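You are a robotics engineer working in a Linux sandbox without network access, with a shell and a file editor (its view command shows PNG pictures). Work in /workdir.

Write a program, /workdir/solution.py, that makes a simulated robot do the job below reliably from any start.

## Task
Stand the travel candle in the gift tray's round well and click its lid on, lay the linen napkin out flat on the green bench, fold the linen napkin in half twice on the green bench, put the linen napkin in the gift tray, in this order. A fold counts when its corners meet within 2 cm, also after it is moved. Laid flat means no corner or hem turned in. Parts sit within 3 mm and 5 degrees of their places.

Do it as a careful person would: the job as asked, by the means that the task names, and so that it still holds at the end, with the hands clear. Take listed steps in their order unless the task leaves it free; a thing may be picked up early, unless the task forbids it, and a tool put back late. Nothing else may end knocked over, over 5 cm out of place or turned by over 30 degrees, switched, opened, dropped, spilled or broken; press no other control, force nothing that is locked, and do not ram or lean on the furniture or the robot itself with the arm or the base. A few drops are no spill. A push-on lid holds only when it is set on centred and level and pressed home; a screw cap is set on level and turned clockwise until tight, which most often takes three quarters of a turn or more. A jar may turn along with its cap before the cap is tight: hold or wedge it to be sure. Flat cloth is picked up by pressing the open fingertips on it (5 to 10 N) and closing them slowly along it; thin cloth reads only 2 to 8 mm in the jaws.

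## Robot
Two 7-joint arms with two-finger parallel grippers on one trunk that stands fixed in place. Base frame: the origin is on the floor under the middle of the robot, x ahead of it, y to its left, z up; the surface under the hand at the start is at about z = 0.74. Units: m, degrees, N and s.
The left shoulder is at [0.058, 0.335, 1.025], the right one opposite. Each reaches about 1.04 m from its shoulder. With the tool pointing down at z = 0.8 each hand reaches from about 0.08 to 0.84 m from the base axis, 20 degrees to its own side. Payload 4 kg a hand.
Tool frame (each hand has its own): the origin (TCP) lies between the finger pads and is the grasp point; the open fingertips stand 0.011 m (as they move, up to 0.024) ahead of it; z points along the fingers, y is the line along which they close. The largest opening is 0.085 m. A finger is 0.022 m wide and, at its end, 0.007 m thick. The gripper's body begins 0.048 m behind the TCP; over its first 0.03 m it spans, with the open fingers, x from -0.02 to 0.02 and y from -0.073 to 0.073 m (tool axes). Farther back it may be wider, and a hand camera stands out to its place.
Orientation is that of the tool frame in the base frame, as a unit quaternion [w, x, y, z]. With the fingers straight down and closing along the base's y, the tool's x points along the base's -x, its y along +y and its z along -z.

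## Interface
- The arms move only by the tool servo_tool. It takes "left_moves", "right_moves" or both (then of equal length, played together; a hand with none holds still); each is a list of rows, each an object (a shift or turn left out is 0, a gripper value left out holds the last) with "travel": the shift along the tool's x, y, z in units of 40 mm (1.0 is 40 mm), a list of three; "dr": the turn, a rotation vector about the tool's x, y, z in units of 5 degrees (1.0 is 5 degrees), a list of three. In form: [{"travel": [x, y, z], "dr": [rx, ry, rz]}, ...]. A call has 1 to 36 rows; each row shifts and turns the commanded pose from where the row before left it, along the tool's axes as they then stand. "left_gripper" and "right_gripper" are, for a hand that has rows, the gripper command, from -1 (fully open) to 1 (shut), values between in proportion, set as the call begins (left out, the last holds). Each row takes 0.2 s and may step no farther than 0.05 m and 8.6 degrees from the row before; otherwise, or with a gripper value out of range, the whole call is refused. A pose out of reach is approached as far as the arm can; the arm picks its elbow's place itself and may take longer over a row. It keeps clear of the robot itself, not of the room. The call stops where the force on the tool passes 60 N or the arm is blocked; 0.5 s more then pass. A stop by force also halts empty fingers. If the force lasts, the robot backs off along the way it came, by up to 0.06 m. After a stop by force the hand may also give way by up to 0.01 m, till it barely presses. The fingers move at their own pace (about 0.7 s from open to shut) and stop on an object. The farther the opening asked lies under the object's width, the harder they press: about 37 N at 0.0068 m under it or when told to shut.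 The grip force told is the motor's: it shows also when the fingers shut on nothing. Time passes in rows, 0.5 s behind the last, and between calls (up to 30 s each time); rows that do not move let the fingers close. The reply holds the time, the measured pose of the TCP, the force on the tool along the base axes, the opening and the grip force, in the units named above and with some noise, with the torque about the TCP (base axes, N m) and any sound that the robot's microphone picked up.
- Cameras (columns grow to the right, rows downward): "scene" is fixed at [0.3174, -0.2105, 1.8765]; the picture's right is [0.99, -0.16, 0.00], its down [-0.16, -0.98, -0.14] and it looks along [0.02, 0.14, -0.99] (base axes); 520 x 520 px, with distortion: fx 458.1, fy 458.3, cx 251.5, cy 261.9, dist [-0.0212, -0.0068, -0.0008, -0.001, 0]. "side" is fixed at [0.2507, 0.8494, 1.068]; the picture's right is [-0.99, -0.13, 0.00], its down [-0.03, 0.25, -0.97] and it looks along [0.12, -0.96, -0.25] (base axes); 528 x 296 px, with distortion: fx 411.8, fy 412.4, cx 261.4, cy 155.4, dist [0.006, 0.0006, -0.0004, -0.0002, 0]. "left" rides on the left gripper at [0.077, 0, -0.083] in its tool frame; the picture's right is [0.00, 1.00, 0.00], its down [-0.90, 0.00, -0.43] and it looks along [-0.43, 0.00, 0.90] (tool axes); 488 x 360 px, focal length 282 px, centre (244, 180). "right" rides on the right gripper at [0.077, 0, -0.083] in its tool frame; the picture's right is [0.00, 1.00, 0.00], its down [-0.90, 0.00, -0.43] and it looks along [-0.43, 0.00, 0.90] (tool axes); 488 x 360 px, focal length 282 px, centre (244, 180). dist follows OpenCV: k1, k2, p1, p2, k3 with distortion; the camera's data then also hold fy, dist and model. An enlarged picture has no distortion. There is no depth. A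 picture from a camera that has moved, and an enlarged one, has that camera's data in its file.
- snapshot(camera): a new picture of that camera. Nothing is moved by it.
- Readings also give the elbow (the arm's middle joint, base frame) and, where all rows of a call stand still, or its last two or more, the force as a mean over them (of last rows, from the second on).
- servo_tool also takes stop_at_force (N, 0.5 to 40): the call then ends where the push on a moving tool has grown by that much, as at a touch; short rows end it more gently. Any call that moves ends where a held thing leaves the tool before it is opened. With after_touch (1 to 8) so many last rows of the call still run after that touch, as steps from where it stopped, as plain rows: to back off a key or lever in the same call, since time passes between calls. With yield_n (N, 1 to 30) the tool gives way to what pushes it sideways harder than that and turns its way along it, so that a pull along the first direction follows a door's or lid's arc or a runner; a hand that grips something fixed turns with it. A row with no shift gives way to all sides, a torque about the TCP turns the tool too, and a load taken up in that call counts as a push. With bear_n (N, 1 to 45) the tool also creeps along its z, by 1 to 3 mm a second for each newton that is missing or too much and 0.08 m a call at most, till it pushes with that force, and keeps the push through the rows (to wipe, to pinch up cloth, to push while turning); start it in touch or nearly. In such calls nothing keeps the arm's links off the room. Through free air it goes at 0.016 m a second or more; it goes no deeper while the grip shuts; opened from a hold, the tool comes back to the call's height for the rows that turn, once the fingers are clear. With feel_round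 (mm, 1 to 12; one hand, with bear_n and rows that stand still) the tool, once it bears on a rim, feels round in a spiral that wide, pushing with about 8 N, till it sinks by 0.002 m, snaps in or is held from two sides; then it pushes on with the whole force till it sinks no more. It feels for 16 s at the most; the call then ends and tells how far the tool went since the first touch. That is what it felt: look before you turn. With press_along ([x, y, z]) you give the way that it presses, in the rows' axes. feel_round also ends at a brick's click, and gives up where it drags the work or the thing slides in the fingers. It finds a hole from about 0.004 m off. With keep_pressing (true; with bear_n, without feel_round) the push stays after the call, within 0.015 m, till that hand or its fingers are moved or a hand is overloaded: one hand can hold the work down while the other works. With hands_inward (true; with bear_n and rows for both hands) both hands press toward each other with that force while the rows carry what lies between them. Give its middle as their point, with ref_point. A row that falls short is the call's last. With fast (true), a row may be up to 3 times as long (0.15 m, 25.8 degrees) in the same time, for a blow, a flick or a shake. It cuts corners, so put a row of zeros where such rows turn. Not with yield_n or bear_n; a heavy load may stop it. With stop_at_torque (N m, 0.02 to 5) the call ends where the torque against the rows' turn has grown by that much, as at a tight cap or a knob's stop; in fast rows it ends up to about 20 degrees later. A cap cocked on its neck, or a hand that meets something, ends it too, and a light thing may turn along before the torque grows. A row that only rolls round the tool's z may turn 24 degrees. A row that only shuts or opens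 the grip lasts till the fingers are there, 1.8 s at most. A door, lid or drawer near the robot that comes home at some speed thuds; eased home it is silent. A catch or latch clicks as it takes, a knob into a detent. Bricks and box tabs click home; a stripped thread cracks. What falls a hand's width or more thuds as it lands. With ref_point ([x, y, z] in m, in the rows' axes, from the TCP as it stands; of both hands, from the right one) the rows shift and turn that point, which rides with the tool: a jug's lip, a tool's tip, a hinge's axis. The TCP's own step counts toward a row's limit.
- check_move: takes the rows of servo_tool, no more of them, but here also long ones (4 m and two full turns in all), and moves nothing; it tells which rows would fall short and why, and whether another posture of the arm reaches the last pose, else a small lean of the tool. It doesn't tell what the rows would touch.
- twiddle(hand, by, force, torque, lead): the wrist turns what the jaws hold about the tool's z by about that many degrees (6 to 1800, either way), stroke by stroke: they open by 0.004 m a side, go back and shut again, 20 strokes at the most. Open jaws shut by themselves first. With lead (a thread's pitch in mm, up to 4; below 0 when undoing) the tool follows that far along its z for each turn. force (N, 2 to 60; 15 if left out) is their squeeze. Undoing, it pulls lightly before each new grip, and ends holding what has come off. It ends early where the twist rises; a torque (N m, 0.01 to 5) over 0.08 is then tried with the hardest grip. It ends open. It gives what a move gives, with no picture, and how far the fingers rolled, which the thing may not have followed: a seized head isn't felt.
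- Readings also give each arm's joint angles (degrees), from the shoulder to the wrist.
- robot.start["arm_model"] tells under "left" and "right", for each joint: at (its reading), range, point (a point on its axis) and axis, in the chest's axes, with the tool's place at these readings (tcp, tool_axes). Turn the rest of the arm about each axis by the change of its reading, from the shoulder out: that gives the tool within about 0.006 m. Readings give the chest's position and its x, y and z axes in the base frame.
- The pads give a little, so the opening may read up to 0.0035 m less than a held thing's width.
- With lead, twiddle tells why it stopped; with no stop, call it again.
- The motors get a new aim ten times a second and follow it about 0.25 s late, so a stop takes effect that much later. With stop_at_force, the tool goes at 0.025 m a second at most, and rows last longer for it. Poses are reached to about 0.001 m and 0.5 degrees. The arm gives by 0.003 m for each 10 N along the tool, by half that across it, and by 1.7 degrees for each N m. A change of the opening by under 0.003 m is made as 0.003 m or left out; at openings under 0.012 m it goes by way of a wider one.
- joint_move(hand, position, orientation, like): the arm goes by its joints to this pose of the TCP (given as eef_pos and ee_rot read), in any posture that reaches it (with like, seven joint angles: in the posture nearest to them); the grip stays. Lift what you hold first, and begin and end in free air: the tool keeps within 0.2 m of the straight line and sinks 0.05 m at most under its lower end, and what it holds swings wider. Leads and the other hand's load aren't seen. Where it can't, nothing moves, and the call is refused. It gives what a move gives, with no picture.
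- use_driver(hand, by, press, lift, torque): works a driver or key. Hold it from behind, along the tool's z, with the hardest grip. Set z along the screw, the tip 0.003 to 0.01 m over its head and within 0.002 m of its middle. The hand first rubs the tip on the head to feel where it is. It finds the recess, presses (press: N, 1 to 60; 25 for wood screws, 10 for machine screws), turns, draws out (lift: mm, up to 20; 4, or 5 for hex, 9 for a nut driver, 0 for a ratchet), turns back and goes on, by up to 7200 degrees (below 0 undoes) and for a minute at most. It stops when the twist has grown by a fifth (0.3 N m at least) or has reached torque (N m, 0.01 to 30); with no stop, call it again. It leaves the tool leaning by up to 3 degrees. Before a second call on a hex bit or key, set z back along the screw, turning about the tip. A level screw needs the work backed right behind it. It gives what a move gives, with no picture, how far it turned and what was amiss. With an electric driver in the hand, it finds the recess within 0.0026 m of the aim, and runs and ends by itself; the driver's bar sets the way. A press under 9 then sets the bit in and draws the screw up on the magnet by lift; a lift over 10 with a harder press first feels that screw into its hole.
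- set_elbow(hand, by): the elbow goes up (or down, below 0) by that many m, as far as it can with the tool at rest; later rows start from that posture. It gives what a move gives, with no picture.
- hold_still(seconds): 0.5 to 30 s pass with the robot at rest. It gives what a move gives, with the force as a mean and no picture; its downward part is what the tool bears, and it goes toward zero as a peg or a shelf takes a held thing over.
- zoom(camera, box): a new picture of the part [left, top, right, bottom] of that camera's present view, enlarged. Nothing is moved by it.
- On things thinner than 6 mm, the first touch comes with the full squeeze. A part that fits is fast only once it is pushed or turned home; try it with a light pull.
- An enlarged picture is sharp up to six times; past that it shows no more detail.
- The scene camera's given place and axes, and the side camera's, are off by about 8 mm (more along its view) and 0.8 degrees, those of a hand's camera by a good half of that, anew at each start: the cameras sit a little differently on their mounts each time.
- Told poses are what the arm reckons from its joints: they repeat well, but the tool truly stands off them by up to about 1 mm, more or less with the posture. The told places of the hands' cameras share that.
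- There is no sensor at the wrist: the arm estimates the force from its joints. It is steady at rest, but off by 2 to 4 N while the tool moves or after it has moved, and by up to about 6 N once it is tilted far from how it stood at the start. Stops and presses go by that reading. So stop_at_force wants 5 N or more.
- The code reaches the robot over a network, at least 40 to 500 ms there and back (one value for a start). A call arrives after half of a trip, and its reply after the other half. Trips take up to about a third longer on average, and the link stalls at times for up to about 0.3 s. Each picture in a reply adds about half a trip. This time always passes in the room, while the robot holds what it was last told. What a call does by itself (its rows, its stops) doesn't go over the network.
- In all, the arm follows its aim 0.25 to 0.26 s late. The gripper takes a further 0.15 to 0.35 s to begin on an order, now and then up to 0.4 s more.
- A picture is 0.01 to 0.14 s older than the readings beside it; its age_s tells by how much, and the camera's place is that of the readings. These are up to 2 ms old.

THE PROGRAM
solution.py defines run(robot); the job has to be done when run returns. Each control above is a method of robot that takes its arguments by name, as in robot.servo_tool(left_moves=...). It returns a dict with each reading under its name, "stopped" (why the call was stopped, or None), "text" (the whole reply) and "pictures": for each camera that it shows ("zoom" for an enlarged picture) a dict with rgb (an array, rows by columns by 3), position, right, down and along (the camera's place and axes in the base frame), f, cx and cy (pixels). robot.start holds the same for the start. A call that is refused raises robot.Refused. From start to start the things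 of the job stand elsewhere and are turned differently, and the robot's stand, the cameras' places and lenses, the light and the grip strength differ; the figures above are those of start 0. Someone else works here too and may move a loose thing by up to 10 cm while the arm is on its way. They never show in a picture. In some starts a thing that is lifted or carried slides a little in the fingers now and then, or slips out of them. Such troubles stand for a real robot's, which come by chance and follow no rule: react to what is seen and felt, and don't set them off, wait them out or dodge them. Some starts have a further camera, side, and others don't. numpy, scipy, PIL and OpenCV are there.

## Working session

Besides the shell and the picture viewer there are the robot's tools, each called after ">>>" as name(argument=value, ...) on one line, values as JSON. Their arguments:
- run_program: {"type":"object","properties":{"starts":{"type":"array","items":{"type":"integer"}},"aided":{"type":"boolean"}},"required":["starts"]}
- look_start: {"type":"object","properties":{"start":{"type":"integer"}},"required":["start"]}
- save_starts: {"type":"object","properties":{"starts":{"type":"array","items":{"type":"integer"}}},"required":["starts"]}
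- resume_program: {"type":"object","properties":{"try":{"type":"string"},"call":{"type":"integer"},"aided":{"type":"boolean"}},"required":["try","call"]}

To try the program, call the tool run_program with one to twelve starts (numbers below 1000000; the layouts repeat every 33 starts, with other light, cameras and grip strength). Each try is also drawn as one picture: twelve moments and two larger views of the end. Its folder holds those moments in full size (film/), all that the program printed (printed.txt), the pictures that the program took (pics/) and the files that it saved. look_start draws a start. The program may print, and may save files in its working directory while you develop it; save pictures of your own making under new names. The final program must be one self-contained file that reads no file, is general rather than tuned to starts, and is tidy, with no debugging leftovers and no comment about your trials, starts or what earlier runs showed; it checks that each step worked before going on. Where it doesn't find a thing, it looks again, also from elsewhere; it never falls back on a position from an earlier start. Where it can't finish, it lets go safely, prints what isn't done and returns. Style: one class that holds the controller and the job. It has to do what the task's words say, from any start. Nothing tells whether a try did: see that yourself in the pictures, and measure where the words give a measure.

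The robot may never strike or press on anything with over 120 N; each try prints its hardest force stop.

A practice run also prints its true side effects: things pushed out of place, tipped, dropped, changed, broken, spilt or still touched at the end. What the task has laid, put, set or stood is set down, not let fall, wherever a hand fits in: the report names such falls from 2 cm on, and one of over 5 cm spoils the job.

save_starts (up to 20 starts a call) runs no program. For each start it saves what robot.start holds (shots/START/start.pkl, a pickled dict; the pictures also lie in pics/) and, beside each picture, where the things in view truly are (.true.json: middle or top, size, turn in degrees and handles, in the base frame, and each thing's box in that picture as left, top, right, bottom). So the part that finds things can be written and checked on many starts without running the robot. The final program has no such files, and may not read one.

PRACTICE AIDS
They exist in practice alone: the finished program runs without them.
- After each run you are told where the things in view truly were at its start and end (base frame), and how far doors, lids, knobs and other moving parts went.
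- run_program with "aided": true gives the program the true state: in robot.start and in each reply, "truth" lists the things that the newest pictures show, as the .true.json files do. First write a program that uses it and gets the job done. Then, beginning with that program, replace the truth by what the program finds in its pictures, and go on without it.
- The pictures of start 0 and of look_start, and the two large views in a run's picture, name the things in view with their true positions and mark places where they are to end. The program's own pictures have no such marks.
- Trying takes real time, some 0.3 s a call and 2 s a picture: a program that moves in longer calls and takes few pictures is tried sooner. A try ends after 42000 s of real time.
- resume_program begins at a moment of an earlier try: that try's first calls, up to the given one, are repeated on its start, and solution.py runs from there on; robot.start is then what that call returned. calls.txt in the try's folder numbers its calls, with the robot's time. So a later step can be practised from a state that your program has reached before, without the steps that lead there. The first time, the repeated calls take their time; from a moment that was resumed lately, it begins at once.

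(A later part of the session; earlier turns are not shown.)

View /workdir/v/m.png

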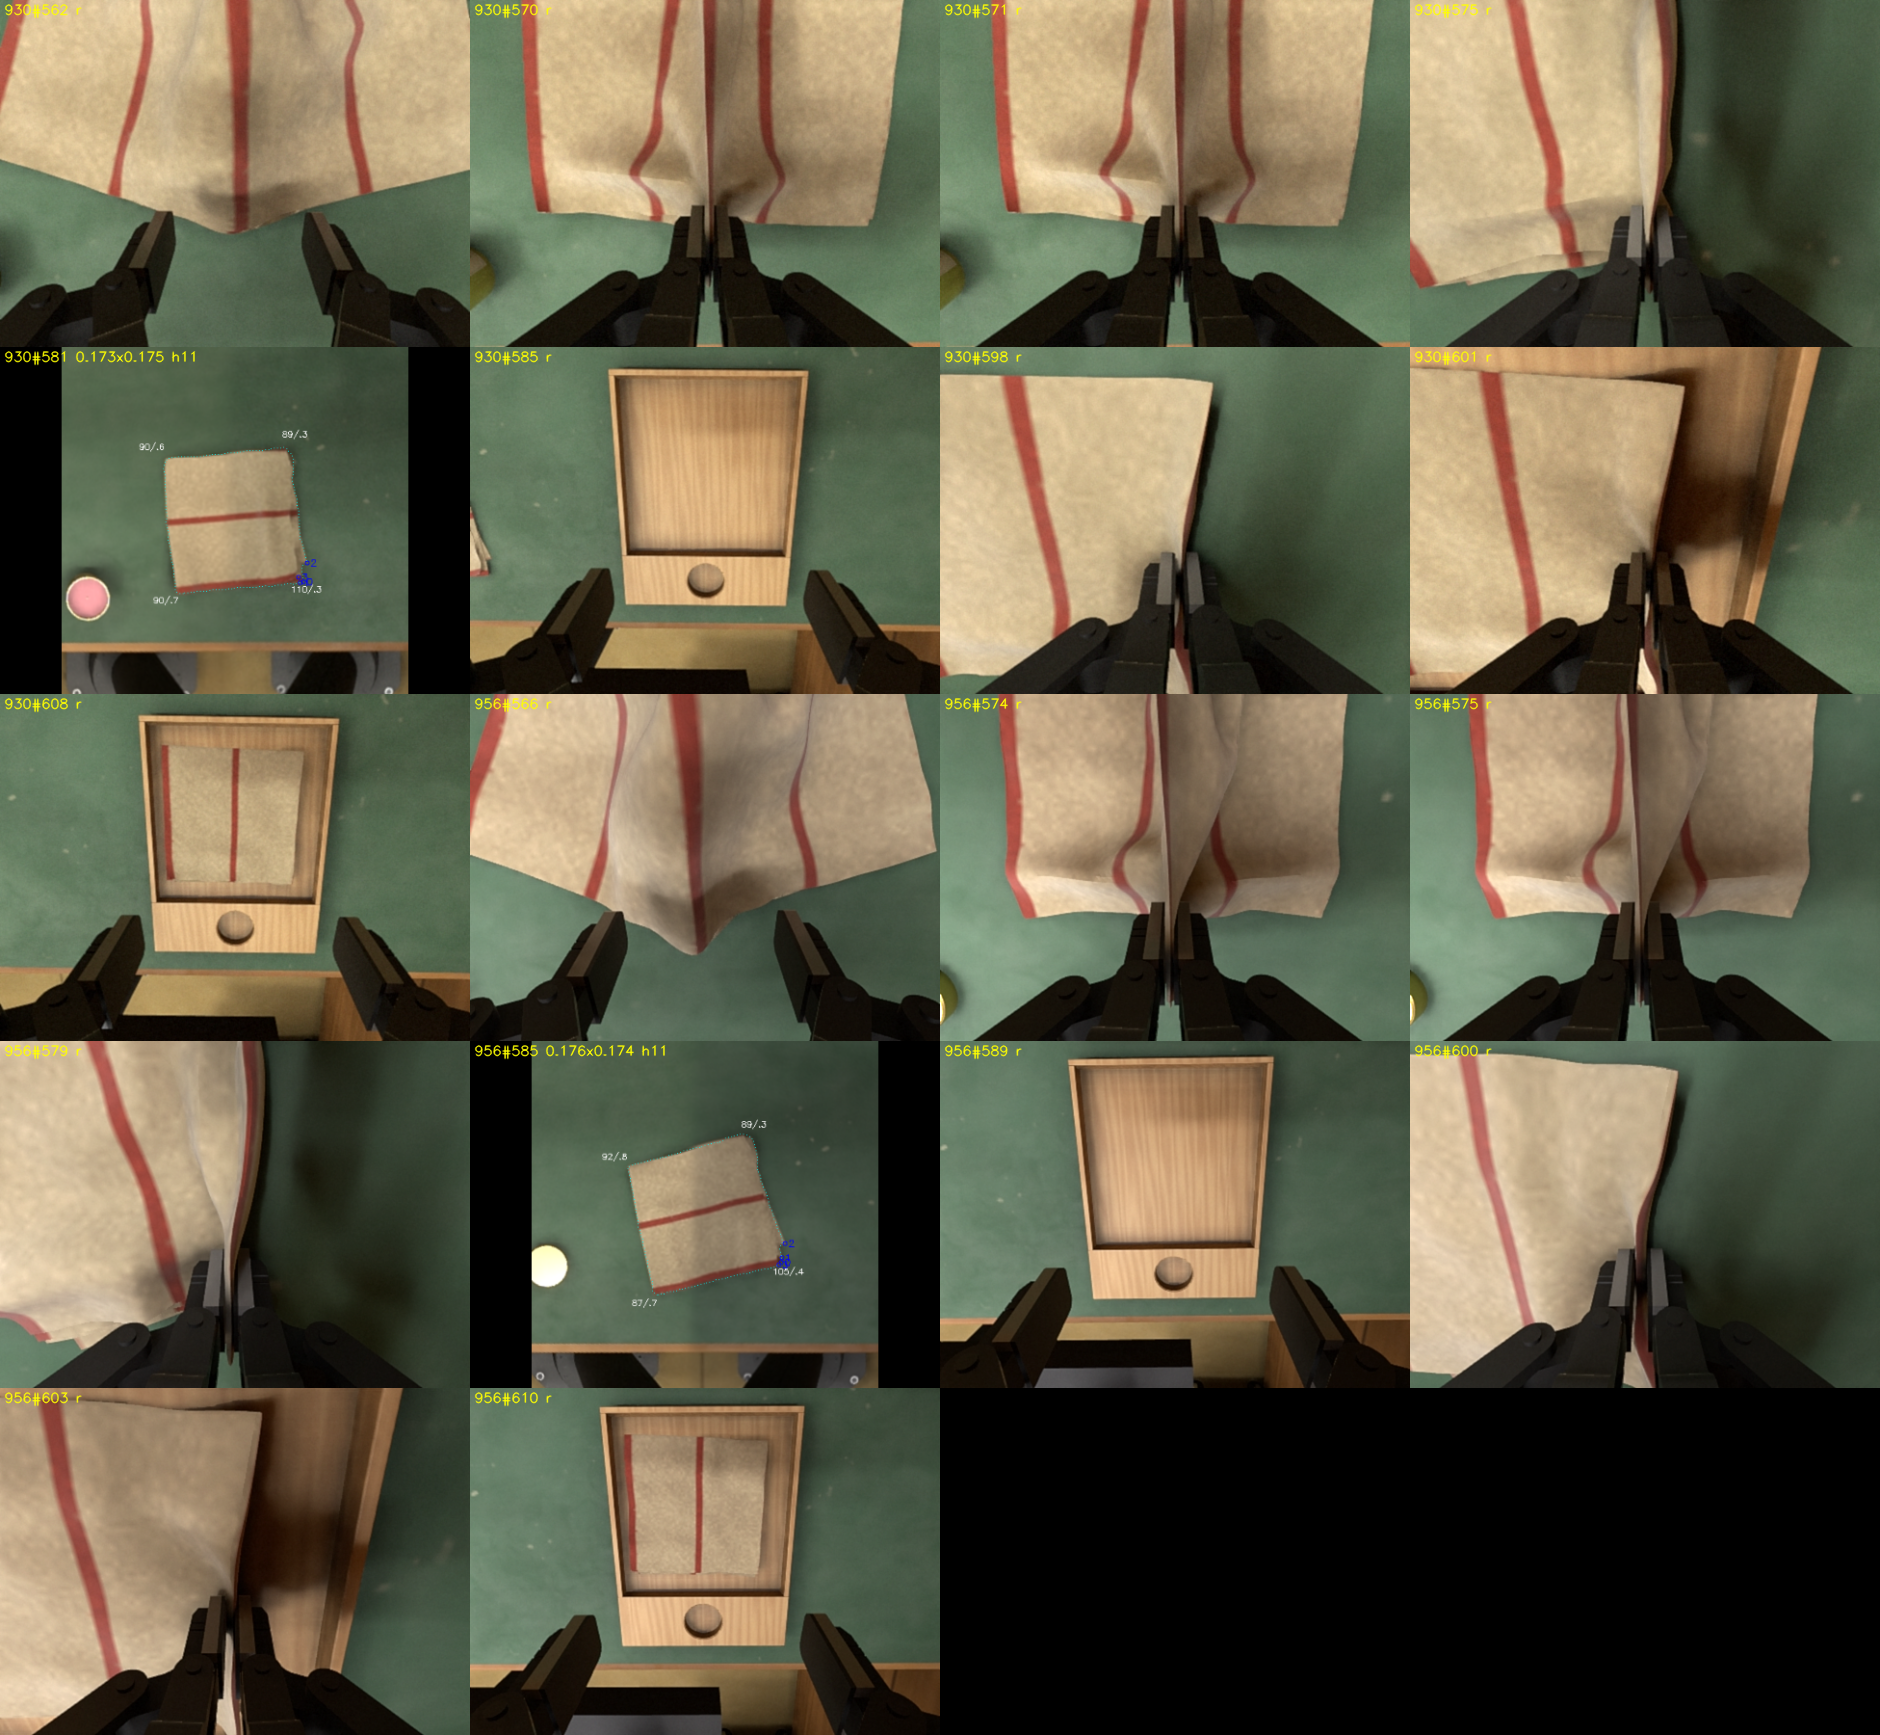

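```bash
cd /workdir; ls; wc -l src/*.py; cat src/a_head.py
```

```text
an1.py
an10.py
an11.py
an12.py
an13.py
an14.py
an15.py
an16.py
an17.py
an18.py
an19.py
an2.py
an20.py
an21.py
an22.py
an23.py
an24.py
an25.py
an26.py
an27.py
an28.py
an29.py
an3.py
an30.py
an4.py
an5.py
an6.py
an7.py
an8.py
an9.py
build.sh
cal005.pkl
ch.py
ch2.py
cl.sh
cv.py
ds
ds.py
f3.py
fake.py
final.sh
h.py
h2.py
h3.py
h4.py
h9.py
heaps.py
host.sh
lg.sh
lib.py
live
live.sh
mont.py
mv.py
old
pics
pk.py
pl.py
pn.py
rl.py
rows26.pkl
rows29.pkl
runs
shots
sm.sh
sm2.sh
sn.py
solution.py
src
st.py
start0
state.py
sum.sh
t1.py
t2.py
t3.py
t4.py
t5.py
t6.py
tr.py
trials.pkl
trials22.pkl
v
zz.py
   171 src/a_head.py
   230 src/b_see.py
   168 src/c_cloth.py
   305 src/d_job.py
    70 src/dev.py
   470 src/e_job.py
   127 src/x_cloth1.py
    16 src/x_cloth10.py
    98 src/x_cloth11.py
   143 src/x_cloth2.py
   113 src/x_cloth3.py
    90 src/x_cloth4.py
    95 src/x_cloth5.py
    25 src/x_cloth6.py
    22 src/x_cloth7.py
    20 src/x_cloth8.py
   145 src/x_cloth9.py
    32 src/x_e1.py
    28 src/x_exp.py
    24 src/x_host.py
   159 src/x_hover.py
    64 src/x_live.py
   100 src/x_log.py
     4 src/x_run.py
     3 src/x_state.py
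  2722 total
"""Packs the gift tray: candle into its well, lid clicked on, napkin spread, folded twice and laid in.

Everything is found with the two hand cameras. A pose is the 6-vector (x, y, z, yaw, lean x, lean y):
at yaw 0 the fingers point down and close along the base's y, with the camera on the robot's side.
"""
import contextlib
import itertools
import math

import cv2
import numpy as np
from scipy.ndimage import gaussian_filter1d, minimum_filter1d
from scipy.optimize import least_squares
from scipy.spatial import cKDTree
from scipy.spatial.transform import Rotation

HANDS = ('left', 'right')
SIDE = {'left': 1, 'right': -1}
SHOULDER = {'left': np.array([0.058, 0.335, 1.025]), 'right': np.array([0.058, -0.335, 1.025])}
UPPER_ARM, FOREARM, WRIST_TO_TCP = 0.421, 0.314, 0.309
WRIST_NEAREST, WRIST_FARTHEST = 0.25, 0.71
FINGERS_DOWN = np.diag([-1.0, 1.0, -1.0])
# The widest opening, the opening from which cloth is pinched, and how far the fingers reach over a crease.
WIDEST, PINCH, BITE = 0.085, 0.046, 0.03
# Balls that cover fingers, knuckles, camera and wrist: x, y, z in the tool's axes, and the radius.
HAND_BALLS = np.array([[0, 0.025, 0, 0.02], [0, -0.025, 0, 0.02], [0, 0.047, -0.06, 0.025], [0, -0.047, -0.06, 0.025],
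                       [0.08, 0.035, -0.1, 0.028], [0.08, -0.035, -0.1, 0.028], [0, 0, -0.11, 0.045],
                       [0, 0, -0.17, 0.047], [0, 0, -0.24, 0.05], [0, 0, -WRIST_TO_TCP, 0.062]])

PATIENCE = 3300  # s after which no new attempt is begun
BENCH = 0.74
BENCH_RIM = 0.014  # from the bench's front edge to its green mat
FREE_AIR = 0.89  # a height of the TCP that is clear of all things on the bench
CELL = 0.002
NAPKIN_SIDE = 0.338
WHOLE_HEM = 0.145  # half the distance of two hands that hold a whole hem
RIDGE = 0.065  # how high the crease is lifted so that both layers rise
TWO_LAYERS, BUNCHED = 0.0022, 0.006  # the openings over which the jaws hold two layers, and more than a ridge
OPENED = 0.095  # the area from which the napkin is no longer a heap
# By how much the outline of the napkin may be too small, too large and hollow: flat, folded once, folded twice.
SHORTFALL, EXCESS, HOLLOW = (0.006, 0.012, 0.012), (0.009, 0.009, 0.007), (0.013, 0.021, 0.019)
TRAY_SIZE = np.array([0.294, 0.222])
TRAY_TOP, TRAY_FLOOR = 0.764, 0.745
WELL_OFFSET, COMPARTMENT_OFFSET, COMPARTMENT_SIDE = 0.111, -0.033, 0.21
# Round things. radius, far_drop, contrast: the edge that the camera follows; bias: how much too far away
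# shading makes it look. width, height: the size. tips: how high over its foot the fingertips take it.
# seat: what it goes on or into. floor, rim, over: the height of its foot when it is seated, when it is
# caught on the seat's rim, and when it is carried over the seat.
ROUND = {
    'candle': {'radius': 0.023, 'far_drop': 0.005, 'contrast': 0.4, 'bias': 0.0008, 'width': 0.049, 'height': 0.040,
               'tips': 0.0225, 'seat': 'well', 'floor': 0.748, 'rim': TRAY_TOP, 'over': 0.78},
    'lid': {'radius': 0.0257, 'far_drop': 0.0, 'contrast': 0.4, 'bias': -0.0004, 'width': 0.054, 'height': 0.012,
            'tips': 0.0015, 'seat': 'candle', 'floor': 0.778, 'rim': 0.788, 'over': 0.805},
    'well': {'radius': 0.026, 'far_drop': 0.0, 'contrast': 0.25, 'bias': -0.001},
}


# ---------------------------------------------------------------------------------- geometry

def length(v):
    return float(np.linalg.norm(v))


def unit(v):
    return np.asarray(v, float) / max(length(v), 1e-9)


def heading(v):
    return math.degrees(math.atan2(v[1], v[0]))


def wrap(angle):
    return (angle + 180) % 360 - 180


def toward(angle):
    return np.array([math.cos(math.radians(angle)), math.sin(math.radians(angle))])


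def turned(v, angle):
    return length(v) * toward(heading(v) + angle)


def pose(xy, z, yaw, lean=(0.0, 0.0)):
    return np.array([xy[0], xy[1], z, yaw, lean[0], lean[1]], float)


def shifted(p, xy=(0.0, 0.0), z=0.0):
    return p + pose(xy, z, 0)


def axes(p):
    """The tool's axes at a pose, as columns."""
    lean = Rotation.from_rotvec([p[5], -p[4], 0.0], degrees=True)
    return (lean * Rotation.from_euler('z', p[3], degrees=True)).as_matrix() @ FINGERS_DOWN


def reaching(hand, xy, z, yaw, way=None, lean=(0.0, 0.0)):
    """The pose at this place, leaning (outward, or along the way) no more than the arm needs to get there."""
    out = np.append(xy[:2], z) - SHOULDER[hand]
    steps = np.array(sorted(range(-20, 71), key=abs))[:, None]
    leans = lean + steps * (unit(out[:2]) if way is None else math.copysign(1, way @ out[:2]) * way)
    tilt = np.radians(np.linalg.norm(leans, axis=1, keepdims=True))
    fingers = np.hstack([np.radians(leans) * np.sinc(tilt / np.pi), -np.cos(tilt)])
    wrist = np.linalg.norm(out - WRIST_TO_TCP * fingers, axis=1)
    fits = (wrist > WRIST_NEAREST) & (wrist < WRIST_FARTHEST)
    return pose(xy, z, yaw, leans[fits.argmax() if fits.any() else -1])


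def lifted(hand, p):
    return p if p[2] >= FREE_AIR else reaching(hand, p, FREE_AIR, p[3], lean=p[4:])


def elbow_up(hand, p):
    """Joint angles near those of the posture with the elbow up and a little out."""
    azimuth = SIDE[hand] * heading(p[:2] - SHOULDER[hand][:2])
    return [-azimuth - 20, 35, -30, 85, 20, 65, wrap(azimuth - SIDE[hand] * p[3] + 180)]


def arm_balls(hand, p):
    """Balls that cover the hand and the forearm at a pose, with the elbow up."""
    centres = p[:3] + HAND_BALLS[:, :3] @ axes(p).T
    arm = centres[-1] - SHOULDER[hand]
    along = (length(arm) ** 2 + UPPER_ARM ** 2 - FOREARM ** 2) / (2 * length(arm))
    up = unit([0, 0, 1] - unit(arm)[2] * unit(arm)) * math.sqrt(max(UPPER_ARM ** 2 - along ** 2, 0))
    forearm = np.linspace(SHOULDER[hand] + along * unit(arm) + up, centres[-1], 4, endpoint=False)
    return np.column_stack([np.vstack([centres, forearm]), np.append(HAND_BALLS[:, 3], [0.06] * 4)])


def gap(balls, others):
    return (np.linalg.norm(balls[:, None, :3] - others[:, :3], axis=2) - balls[:, 3:] - others[:, 3]).min()


def kept_apart(poses_at, least):
    """The hands' poses, as poses_at gives them for the smallest lean apart that keeps them clear of each other."""
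    for splay in least + np.arange(0, 21, 2):
        poses = poses_at(splay)
        if len(poses) < 2 or gap(*(arm_balls(hand, p) for hand, p in poses.items())) > 0.008:
            break
    return poses


def tip_ahead(width):
    """How far the fingertips stand ahead of the TCP at an opening."""
    return float(np.interp(width, [0.0, 0.03, 0.05, 0.06, WIDEST], [0.0245, 0.0235, 0.0205, 0.0185, 0.011]))


def touching(hand, xy, yaw, height=0.0, lean=(0.0, 0.0)):
    """The pose that puts the shut fingertips at this height over a point of the bench."""
    p = reaching(hand, xy, BENCH + height + tip_ahead(0), yaw, lean=lean)
    tips = axes(p)[:, 2] * tip_ahead(0)
    return pose(xy - tips[:2], BENCH + height - tips[2] + 0.011 * abs(axes(p)[2, 0]), yaw, p[4:])


def pinching(hand, xy, yaw, opening, lean=(0.0, 0.0)):
    """The pose from which both open fingertips, level with each other, come down round a point of the bench."""
    p = reaching(hand, xy, BENCH + tip_ahead(opening), yaw, toward(yaw), lean)
    tool = axes(p)
    tips = tool[:, 2] * (tip_ahead(opening) + 0.006) - 0.011 * np.clip(tool[2, 0] / 0.08, -1, 1) * tool[:, 0]
    return pose(xy - tips[:2], BENCH - tips[2], yaw, p[4:])


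def grid(low, high, cell, z):
    x, y = np.meshgrid(np.arange(low[0], high[0], cell), np.arange(low[1], high[1], cell), indexing='ij')
    return np.stack([x, y, np.full_like(x, z)], -1)


def grid_around(middle, span, cell, z):
    return grid(np.asarray(middle[:2]) - span, np.asarray(middle[:2]) + span + cell / 2, cell, z)
```

```bash
cd /workdir; cat src/e_job.py
```

```text
    # ------------------------------------------------------------------- handling the cloth

    def tips(self, hand):
        """The middle of the fingertips, with its height counted from the bench."""
        p = self.at(hand)
        return p[:3] + axes(p)[:, 2] * tip_ahead(self.width(hand)) - [0, 0, BENCH]

    def has_cloth(self, hand):
        return 0.0005 < self.width(hand) < 0.02

    def park(self, hand):
        self.go({hand: pose((0.36, SIDE[hand] * 0.42), 1.0, SIDE[hand] * 200)})

    def off_tray(self, points):
        """How far points of the bench lie from the tray."""
        local = (points[..., :2] - self.tray) @ np.array([self.tray_axis, turned(self.tray_axis, 90)]).T
        return (np.abs(local) - TRAY_SIZE / 2).max(-1)

    def compartment(self):
        return self.tray + COMPARTMENT_OFFSET * self.tray_axis

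    def workplace(self):
        """The middle of the place for the spread napkin: beside the tray, where both hands reach."""
        return np.array([max(self.front + 0.205, 0.525), max(self.tray[1] + TRAY_SIZE[1] / 2 + 0.225, 0.0)])

    def see_napkin(self):
        """The napkin on the bench, seen from two sides."""
        def find(views, middle, span, cell):
            points = grid_around(middle, span, cell, BENCH + 0.002)
            return find_napkin(views, points, self.off_tray(points) > 0.012)

        for _ in range(5):
            middle = self.napkin
            both = {h: reaching(h, middle + [0, SIDE[h] * 0.13], 1.06, SIDE[h] * 265) for h in HANDS}
            if length(middle - SHOULDER['right'][:2]) < 0.78 and middle[1] < 0.22 and self.try_go(both, WIDEST):
                views = [self.look(hand) for hand in HANDS]
            else:
                views = []
                self.park('right')
                for aside in (0.1, -0.1):
                    self.go({'left': reaching('left', middle + [-0.03, aside], 1.07, 180, lean=(10, 0))}, WIDEST)
                    views.append(self.look('left'))
            found = find(views, middle, 0.4, 0.0015) or self.survey(lambda view: find([view], view['at'], 0.6, CELL))
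            if found is None:
                break
            self.napkin = frame(found['outline']).mean(0)
            if length(self.napkin - middle) < (0.15 if found['whole'] else 0.03):
                return found
        raise RuntimeError('the napkin is not found')

    def gather(self, grips):
        """Comes down to each hand's pose and closes the fingers along the cloth; tells whether every hand has it."""
        self.move({hand: shifted(p, z=0.006) for hand, p in grips.items()}, 0.02)
        self.move(grips, 0.006)
        self.hold(grips, 6, bear_n=8)
        self.hold(grips, 2, bear_n=8, width=0.005)
        self.squeeze(grips)
        return all(self.has_cloth(hand) for hand in grips)

    def pinch(self, grips, opening=PINCH):
        """Pinches up the cloth from each hand's pose, and tells whether every hand has it; else lets it go."""
        if self.try_go({hand: shifted(p, z=0.04) for hand, p in grips.items()}, opening) and self.gather(grips):
            return True
        self.release(grips, opening)
        return False

    def squeeze(self, hands):
        """Shuts the fingers on the cloth; those that stop with a light grip take it anew."""
        self.hold(hands, width=0)
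        weak = [hand for hand in hands if self.now[hand + '_grasp_force'] < 7]
        if weak:
            self.hold(weak, width=max(map(self.width, weak)) + 0.003)
            self.hold(weak, width=0)

    def release(self, hands, opening=PINCH):
        self.hold(hands, width=opening)
        self.move({hand: lifted(hand, self.at(hand)) for hand in hands})

    def stroke(self, shifts, **options):
        """Shifts the hands over the bench while their fingertips press on it."""
        self.move({hand: shifted(self.at(hand), xy) for hand, xy in shifts.items()}, 0.006, rows=4, bear_n=6, **options)

    def stance(self, hands):
        """How the cloth is held: x, y and height of the middle between the hands, the heading of the line from
        the right hand to the left (a single hand's yaw), and half their distance."""
        first, last = self.tips(hands[0]), self.tips(hands[-1])
        angle = 90 + wrap(heading(first - last) - 90) if len(hands) > 1 else self.at(hands[0])[3]
        return np.array([*(first + last) / 2, angle, length((first - last)[:2]) / 2])

    def sweep(self, hands, stances, step=0.03, **options):
        """Takes the hands that hold the cloth through the stances, and tells whether they all still have it."""
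        stances = [self.stance(hands), *map(np.array, stances)]
        steps = np.vstack([np.linspace(a, b, 7)[1:] for a, b in zip(stances, stances[1:])])
        start, paths = {hand: SIDE[hand] * self.at(hand)[3] for hand in hands}, {hand: [] for hand in hands}
        for x, y, z, angle, half in steps:
            yaws = {hand: SIDE[hand] * np.clip(yaw + SIDE[hand] * (angle - stances[0][3]), min(yaw, 50), max(yaw, 290))
                    for hand, yaw in start.items()}
            lean, way = [np.interp(x, [0.12, 0.31], [-35, 0]), 0], toward(angle)
            poses = kept_apart(lambda splay: {
                h: touching(h, [x, y] + SIDE[h] * half * way, yaws[h], z, lean - SIDE[h] * splay * way) for h in hands},
                np.interp(half, [0.08, 0.11], [10, 0]) * (len(hands) - 1))
            for hand in hands:
                paths[hand].append(poses[hand])
        self.move(paths, step, **options)
        return all(self.has_cloth(hand) for hand in hands)

    # ------------------------------------------------------------------ spreading the napkin

    def pinches(self, hand, outline, point, angle, opening):
        """The ways to pinch near a point of the outline, as (cost, pose); angle is the yaw that suits best."""
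        ways = []
        for turn in np.arange(0, 180, 22.5):
            spot, off = pinch_spot(outline, point, toward(angle + turn + 90), opening)
            for yaw in angle + turn + np.arange(-540, 361, 180):
                p = pinching(hand, spot, yaw, opening)
                later = SIDE[hand] * (yaw + 90 - angle)
                if 30 < SIDE[hand] * yaw < 295 and length(p[4:]) < 45 and self.off_tray(spot) > opening / 2 + 0.02:
                    ways.append((off + 0.025 * abs(math.sin(math.radians(turn))) + length(p[4:]) / 2500
                                 + max(abs(later - 170) - 120, 0) / 2000, p))
        return ways

    def choose_grips(self, napkin, opening, shunned, sideways):
        """Where to pinch next: away from the shunned points and, if sideways, rather at a side of the last lay.

        Gives the hands' poses; the way along x that lays the napkin down without turning it over, or 0 for a
        heap; and whether both hands take the edge that trailed last.
        """
        outline = napkin['outline']
        trailing = (outline[:, 0] * self.laid).max() - outline[:, 0] * self.laid
        opened, spread = area(outline) > OPENED, area(outline) > 0.05
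        weights = (0, 5) if opened else (-4, 5) if sideways else (2, 5)
        pairs = [(score - 0.5 * sum(length(v['at'] - m) < 0.06 for v in (a, b) for m in shunned), a, b)
                 for score, a, b in ranked_pairs(napkin, trailing, weights)]
        pairs = sorted(pairs, key=lambda pair: -pair[0])[:10]
        best, choice = pairs[0][0] - 2.2 if pairs else 0, None
        for score, a, b in pairs:
            for ends, way in (((a, b), -1), ((b, a), 1)):
                angle = 90 + wrap(heading(ends[0]['at'] - ends[1]['at']) - 90)
                merit = score - (abs(angle - 90) / 170) ** 2 + way * (0.4 if opened else 0.2 * spread)
                if abs(angle - 90) > 105 or merit - 0.7 < best:
                    continue
                ways = [[(cost, p, arm_balls(h, p)) for cost, p in self.pinches(h, outline, v['at'], angle, opening)]
                        for h, v in zip(HANDS, ends)]
                for (cost, p, balls), (other_cost, q, others) in itertools.product(*ways):
                    worth = merit - 10 * (cost + other_cost)
                    if worth > best and length((p - q)[:2]) > 0.145 and gap(balls, others) > 0.012:
                        best, choice = worth, ({'left': p, 'right': q}, way * spread,
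                                               trailing[[a['index'], b['index']]].min() > 0.12)
        if choice:
            return choice
        single = [(cost - 0.05 * v['square'] + 0.05 * sum(length(v['at'] - m) < 0.06 for m in shunned), hand, p)
                  for v in vertices(outline) for hand in HANDS
                  for cost, p in self.pinches(hand, outline, v['at'], 90, opening)]
        if not single:
            raise RuntimeError('the napkin lies out of reach')
        _, hand, p = min(single, key=lambda way: way[0])
        return {hand: p}, 0, False

    def over_edge(self, hanging, end):
        """The way (x, height) that lowers cloth of this length beyond the bench's front edge and draws it onto
        the bench from there, so that no hem can turn under."""
        edge = self.front - BENCH_RIM
        back = min(0.06, edge - 0.15)
        return [(edge - back, hanging + 0.03), (edge - back / 2, 0.65 * hanging), (edge + 0.37 * hanging, 0.47 * hanging),
                (min(edge + hanging + 0.04, end - 0.025), 0.03)]

    def trail_out(self, hands, way):
        """Lifts the pinched napkin, stretches it between the hands and lays it down by drawing it along x.

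        Gives half the distance between the hands, or None where a hand loses the cloth.
        """
        (x, y), now = self.workplace(), self.stance(hands)
        angle, half = 90 if len(hands) > 1 else now[3], max(now[4] - 0.006, 0)
        near, rise = max(x - 0.26, 0.28), 0.16 if self.off_tray(now) > 0 else 0.38
        if not self.sweep(hands, [(*now[:2], rise, now[3], half), (x + 0.04 if way < 0 else near, y, 0.38, angle, half)], 0.04):
            return None
        if len(hands) > 1:
            now = self.stance(hands)
            if not self.sweep(hands, [(*now[:4], 0.24)], 0.002 if now[4] > 0.12 else 0.003, stop_at_force=5):
                return None
            half = self.stance(hands)[4] - 0.003
        y += max(half - 0.165, 0)
        neat = way and half < 0.175
        way, height = way if neat else 1, 0.325 if neat and half > WHOLE_HEM else 0.41
        end = x + (0.14 * way + 0.02 if neat else 0.2 if len(hands) > 1 else 0.25)
        start = end + 0.39 if way < 0 else near
        path = [(start, height), (start + 0.12 * way, min(height - 0.04, 0.33)), (end - 0.02 * way, 0.033), (end + 0.01 * way, 0.025)]
        if neat and way > 0:
            path = self.over_edge(max(height - 0.03, 0.33), end) + path[-1:]
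        path = [(at, y, z, angle, half) for at, z in path]
        if not (self.sweep(hands, path[:1], 0.035) and self.sweep(hands, path[1:])):
            return None
        self.sweep(hands, [(end, y, 0.002 if neat else 0.012, angle, half)], 0.006)
        if neat:
            self.hold(hands, 4, bear_n=6)
            self.stroke(dict.fromkeys(hands, (0.012 * way, 0)), width=PINCH)
            self.stroke({hand: (0.018 * way, SIDE[hand] * 0.004) for hand in hands})
        self.held = [self.tips(hand)[:2] - [0.02 * way, 0] for hand in hands]
        self.release(hands)
        self.napkin, self.laid = np.array([x + 0.02 + 0.02 * way, y]), way
        return half

    def lay_anew(self, hands, way):
        """Lays the pinched napkin out, with one hand if the other loses it; gives half the hands' distance."""
        hands = list(hands)
        while hands:
            half = self.trail_out(hands, way if len(hands) > 1 else 0)
            if half is not None:
                return half
            for hand in [h for h in hands if not self.has_cloth(h)]:
                hands.remove(hand)
                self.release([hand])
                self.park(hand)
        self.laid = 0
        return 0

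    def draw(self, outline, side):
        """Draws the napkin a little toward one side of its frame, which rolls out what is tucked under behind."""
        box = frame(outline)
        middle, ends = box.mean(0), np.roll(box, -side, 0)[:2]
        way = unit(ends.mean(0) - middle)
        places = ({'left': ends[0], 'right': ends[1]}, {'right': ends.mean(0)},
                  {'left': ends[1], 'right': ends[0]}, {'left': ends.mean(0)})[side]
        room = (outline[:, 0].min() - self.front, self.off_tray(outline).min(), 0.082, 0.1)[side] - 0.022
        shift, poses = np.clip(room, 0.012, 0.078) * way, {}
        for hand, place in places.items():
            spot = pinch_spot(outline, place + 0.033 * unit(middle - place), toward(0), 0.008)[0]
            poses[hand] = shifted(touching(hand, spot + shift * (side == 2), SIDE[hand] * 265, 0.004), -shift * (side == 2))
        self.go({hand: shifted(p, z=0.03) for hand, p in poses.items()}, 0.04 * (side % 2))
        self.move(poses, 0.009)
        self.hold(poses, 6, bear_n=6)
        self.stroke({hand: shift + [0, SIDE[hand] * 0.004] for hand in poses})
        self.move({hand: lifted(hand, self.at(hand)) for hand in poses})
        self.napkin = middle + shift

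    def iron(self, outline):
        """Strokes outward just over the places where the square is not full, which turns back what stands up."""
        middle = frame(outline).mean(0)
        for rim, edge in sorted(flaws(outline), key=lambda flaw: flaw[0][1]):
            hand = HANDS[int(rim[1] < min(middle[1], 0.15))]
            other, out = HANDS[hand == 'left'], unit(rim - edge)
            start, end = 2 * edge - rim - 0.018 * out, rim - 0.011 * out
            if self.off_tray(end) < 0.02:
                continue
            if SIDE[other] * (self.at(other)[1] - middle[1]) < 0.28:
                self.move({other: [lifted(other, self.at(other)),
                                   reaching(other, (0.45, middle[1] + SIDE[other] * 0.3), 1.0, self.at(other)[3])]})
            path = [touching(hand, xy, SIDE[hand] * 265, z) for xy, z in ((start, 0.035), (start, 0.005), (end, 0.005))]
            self.move({hand: [pose(self.at(hand), max(self.at(hand)[2], path[0][2]), path[0][3], self.at(hand)[4:]), path[0]]}, width=0)
            self.move({hand: path[1:]}, 0.009)
            self.hold([hand], 4, bear_n=5)
            self.move({hand: shifted(self.at(hand), z=0.04)})

    def touch_up(self, outline, touches):
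        """Draws or irons a napkin that lies nearly flat, if that isn't among the touches yet; tells whether it did."""
        lacks = np.roll(cKDTree(outline).query(square_rim(outline))[0].mean(1), 2) + [0, 0, 0, 0.001]
        lacks[[side for side in touches if side != 'iron']] = 0
        if not touches or lacks.max() > 0.007:
            touches.append(int(lacks.argmax()) if touches else 2 if self.laid < 0 else 0)
            self.draw(outline, touches[-1])
        elif 'iron' not in touches and 0 < len(flaws(outline)) < 6:
            touches.append('iron')
            self.iron(outline)
        else:
            return False
        return True

    def spread_napkin(self, napkin):
        """Works the napkin open till it lies as a full square, and gives its outline then."""
        missed, touches, before, sideways = [], [], 0, False
        while self.now['time_s'] < PATIENCE:
            outline = napkin['outline']
            if is_folded(outline, 0) and hollow(outline) < (0.008, 0.0105, HOLLOW[0])[min(len(touches), 2)]:
                return outline
            short, long = sides(frame(outline))
            nearly = short > 0.275 and long > 0.325 and area(outline) > 0.93 * short * long
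            if not (nearly and self.touch_up(outline, touches)):
                opening, touches = PINCH + 0.008 * min(len(missed), 2), []
                stalled = self.held if not nearly and abs(area(outline) - before) < 0.004 else []
                grips, way, trailed = self.choose_grips(napkin, opening, missed + 2 * stalled, sideways)
                for hand in set(HANDS) - set(grips):
                    self.park(hand)
                if self.pinch(grips, opening):
                    half = self.lay_anew(grips, way)
                    missed, before, sideways = [], area(outline), way and trailed and half < WHOLE_HEM
                else:
                    missed += [p[:2] for p in grips.values()]
            napkin = self.see_napkin()
        raise RuntimeError('the napkin does not come to lie flat')

    # --------------------------------------------------------------- folding and packing it

    def yaw_for(self, hand, angle):
        """The yaw, angle or its opposite, that has the camera outward or ahead."""
        return min(angle + np.arange(-540, 541, 180), key=lambda yaw: abs(SIDE[hand] * yaw - 210))

    def fold(self, hems):
        """Lifts the pinched middle line till both halves hang free, and lays them down to end at x = hems."""
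        now, y, hanging = self.stance(HANDS), max(self.workplace()[1], 0.02), (NAPKIN_SIDE - PINCH) / 2
        half, end = now[4] - 0.002, hems + hanging
        lift = [(*now[:2], 0.1, now[3], half), (now[0] - 0.04, now[1], hanging + 0.034, now[3], half)]
        path = [(x, y, z, 90, half) for x, z in self.over_edge(hanging + 0.009, end) + [(end, 0.004)]]
        if self.sweep(HANDS, lift, 0.025) and self.sweep(HANDS, path[:1], 0.025) and self.sweep(HANDS, path[1:], 0.018):
            self.sweep(HANDS, [(end + 0.032, *path[-1][1:])], 0.007, width=0.035)
            self.move({hand: lifted(hand, self.at(hand)) for hand in HANDS})
            self.napkin, self.laid = np.array([hems + NAPKIN_SIDE / 4, y]), 0
        else:
            self.lay_anew(HANDS, 0)

    def fold_once(self, outline):
        """Takes the middles of the left and the right hem, and folds."""
        box = frame(outline)
        ends = [box[[0, 3]].mean(0), box[[1, 2]].mean(0)]
        across = heading(ends[0] - ends[1])
        if self.pinch({hand: pinching(hand, end - SIDE[hand] * 0.012 * toward(across), self.yaw_for(hand, across), PINCH)
                       for hand, end in zip(HANDS, ends)}):
            self.fold(max(self.front + 0.03, 0.42))

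    def fold_again(self, outline):
        """Pinches the crease and lifts it, which raises a ridge in both layers; takes that at the hems, and folds."""
        crease, hem = middle_line(outline)
        out, span = unit(crease - hem), length(crease - hem) - 0.013
        slack = span - math.sqrt(span ** 2 - RIDGE * (RIDGE + PINCH))
        left, right = kept_apart(lambda splay: {
            'left': pinching('left', crease - 0.013 * out, heading(out) + 180, PINCH, -splay * out),
            'right': pinching('right', hem + 0.012 * out, heading(out) - 180, PINCH, splay * out)},
            np.interp(self.front, [0.4, 0.46], [12, 17])).values()
        if not (self.try_go({'left': shifted(left, z=0.04), 'right': shifted(right, -0.008 * out, 0.03)}, PINCH)
                and self.gather({'left': left})):
            self.release(HANDS)
            return
        self.move({'left': shifted(left, -slack * out, RIDGE)}, 0.015)
        self.gather({'right': right})
        self.move({'left': shifted(left, z=0.05), 'right': shifted(self.at('right'), z=0.05)}, 0.015)
        if TWO_LAYERS < self.width('right') < BUNCHED:
            self.fold(self.front + 0.05)
        else:
            self.lay_anew(HANDS, 0)

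    def scoop(self, edge, out, yaw):
        """One finger holds the folded napkin down while the other pushes its crease up against it."""
        opening = BITE + 0.009
        p = pinching('right', edge + (opening / 2 - BITE) * out, yaw, opening, -3.5 * out)
        self.go({'right': shifted(p, z=0.04)}, opening)
        self.move({'right': shifted(p, z=0.012)}, 0.02)
        self.move({'right': shifted(p, z=0.002)}, 0.005)
        self.hold(['right'], 7, bear_n=8)
        start = self.at('right')
        for width in [*np.arange(opening - 0.008, 0.014, -0.007), 0.005]:
            xy = start[:2] - (opening - max(width, 0.008)) / 2 * out
            self.move({'right': shifted(self.at('right'), xy - self.at('right')[:2])}, rows=2, bear_n=8, width=width)
        self.squeeze(['right'])
        return self.width('right') > TWO_LAYERS

    def unscoop(self, out):
        """Sets the scooped crease down and lets it go, with the inner finger staying where it is."""
        self.hold(['right'], 5, bear_n=5)
        for width in np.linspace(self.width('right'), 0.024, 3)[1:]:
            shift = (width - self.width('right')) / 2 * out
            self.move({'right': shifted(self.at('right'), shift)}, rows=2, bear_n=5, width=width)
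        self.move({'right': lifted('right', self.at('right'))})

    def unfold(self, outline, corner, floor=BENCH):
        """Pinches the folded napkin at the corner where the hems meet and lays it out anew; tells whether it did."""
        box = frame(outline)
        out = unit(box[corner] - box.mean(0))
        spot = pinch_spot(outline, box[corner] - 0.04 * out, out, PINCH)[0]
        grip = pinching('right', spot, self.yaw_for('right', heading(out) + 90), PINCH)
        self.park('left')
        if not self.pinch({'right': shifted(grip, z=floor - BENCH + 0.002)}):
            return False
        self.lay_anew(['right'], 0)
        return True

    def look_into_tray(self):
        self.go({'right': reaching('right', self.compartment() - [0.03, 0], 1.0, -180, lean=(10, 0))}, WIDEST)
        return self.look('right')

    def see_in_tray(self, empty):
        """The outline of the napkin in the tray, given a view of the empty tray; or None."""
        points = grid_around(self.compartment(), 0.16, 0.001, TRAY_FLOOR + 0.005)
        return find_newcomer(empty, self.look_into_tray(), points)

    def within_tray(self, outline):
        """The outline as far as it lies between the compartment's walls."""
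        ways = np.array([self.tray_axis, turned(self.tray_axis, 90)])
        local = (outline - self.compartment()) @ ways.T
        return self.compartment() + np.clip(local, -COMPARTMENT_SIDE / 2, COMPARTMENT_SIDE / 2) @ ways

    def is_packed(self, outline):
        return is_folded(outline, 2) and np.abs(outline - self.within_tray(outline)).max() < 0.005

    def draw_into_tray(self, outline):
        """Draws the folded napkin by its crease over the rim into the tray; tells whether the hand got hold of it."""
        middle, way = self.compartment(), turned(self.tray_axis, 90)
        way, box = -np.sign(way[1]) * way, frame(outline)
        out = turned(unit(box[3] - box[2]), -90)
        edge = outline[np.linalg.norm(outline - box[2:].mean(0), axis=1).argmin()]
        turn, yaw, ahead = wrap(heading(way) - heading(out)), heading(out) - 90, NAPKIN_SIDE / 4 - BITE + 0.004
        if not self.scoop(edge, out, yaw):
            self.unscoop(out)
            return False
        centre, gate, path = box.mean(0), middle - 0.19 * way, []
        bend = centre + out * cross(gate - centre, way) / cross(out, way)
        for t in np.linspace(0.1, 1, 10):
            on_curve, swung = (1 - t) ** 2 * centre + 2 * t * (1 - t) * bend + t ** 2 * gate, turn * min(1.3 * t, 1)
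            path.append((*(on_curve + (ahead + 0.01) * turned(out, swung)), min(0.02 + 0.1 * t, 0.055), yaw + swung, 0))
        inward = [(*(middle + s * way), z, yaw + turn, 0)
                  for s, z in ((-0.06, 0.055), (0, 0.028), (ahead - 0.01, 0.014), (ahead, 0.013))]
        if self.sweep(['right'], path, 0.015) and self.sweep(['right'], inward, 0.015):
            self.unscoop(way)
        else:
            self.release(['right'])
        self.napkin = (centre + self.tips('right')[:2]) / 2
        return True

    def put_in_tray(self, outline):
        """Puts the folded napkin in the tray and tells whether it lies neatly there; if not, takes it out again."""
        self.park('left')
        self.locate_tray()
        empty = self.look_into_tray()
        outline = self.see_in_tray(empty) if self.draw_into_tray(outline) else None
        if outline is not None and self.is_packed(outline):
            return True
        while outline is not None and self.now['time_s'] < PATIENCE:
            outline = None if self.unfold(self.within_tray(outline), 0, TRAY_FLOOR) else self.see_in_tray(empty)
        return False

    def pack_napkin(self):
        """Spreads the napkin, folds it twice and puts it in the tray; whatever comes out untidy is done anew."""
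        self.napkin = self.workplace() + [0.1, 0.3]
        napkin = self.see_napkin()
        while self.now['time_s'] < PATIENCE:
            self.fold_once(self.spread_napkin(napkin))
            napkin = self.see_napkin()
            for _ in range(3):
                if is_folded(napkin['outline'], 1):
                    self.fold_again(napkin['outline'])
                    napkin = self.see_napkin()
            if is_folded(napkin['outline'], 2):
                if self.put_in_tray(napkin['outline']):
                    return
                napkin = self.see_napkin()
            if not self.laid and sides(frame(napkin['outline']))[1] < 0.26:
                self.unfold(napkin['outline'], 1)
                napkin = self.see_napkin()
        raise RuntimeError('the napkin does not come to lie neatly folded in the tray')

    # ------------------------------------------------------------------------- the whole job

    def stand_back(self):
        """Sets down whatever a hand still holds, and lifts the open hands clear."""
        for hand in HANDS:
            if self.width(hand) > 0.0005 and self.now[hand + '_grasp_force'] > 5:
                here = self.at(hand)
                self.move({hand: shifted(here, z=BENCH + 0.025 - here[2])}, 0.005, stop_at_force=6)
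            self.let_go(hand)

    def run(self):
        steps = [('stand the candle in the well', self.stand_candle), ('click its lid on', self.close_candle),
                 ('lay the napkin flat, fold it twice and put it in the tray', self.pack_napkin)]
        for k, (_, step) in enumerate(steps):
            try:
                step()
            except (RuntimeError, self.robot.Refused) as trouble:
                print(f'Stopped: {trouble}. Not done: {"; ".join(name for name, _ in steps[k:])}.')
                self.stand_back()
                return
        print('The candle stands closed in the well, and the napkin lies folded in the tray.')
```

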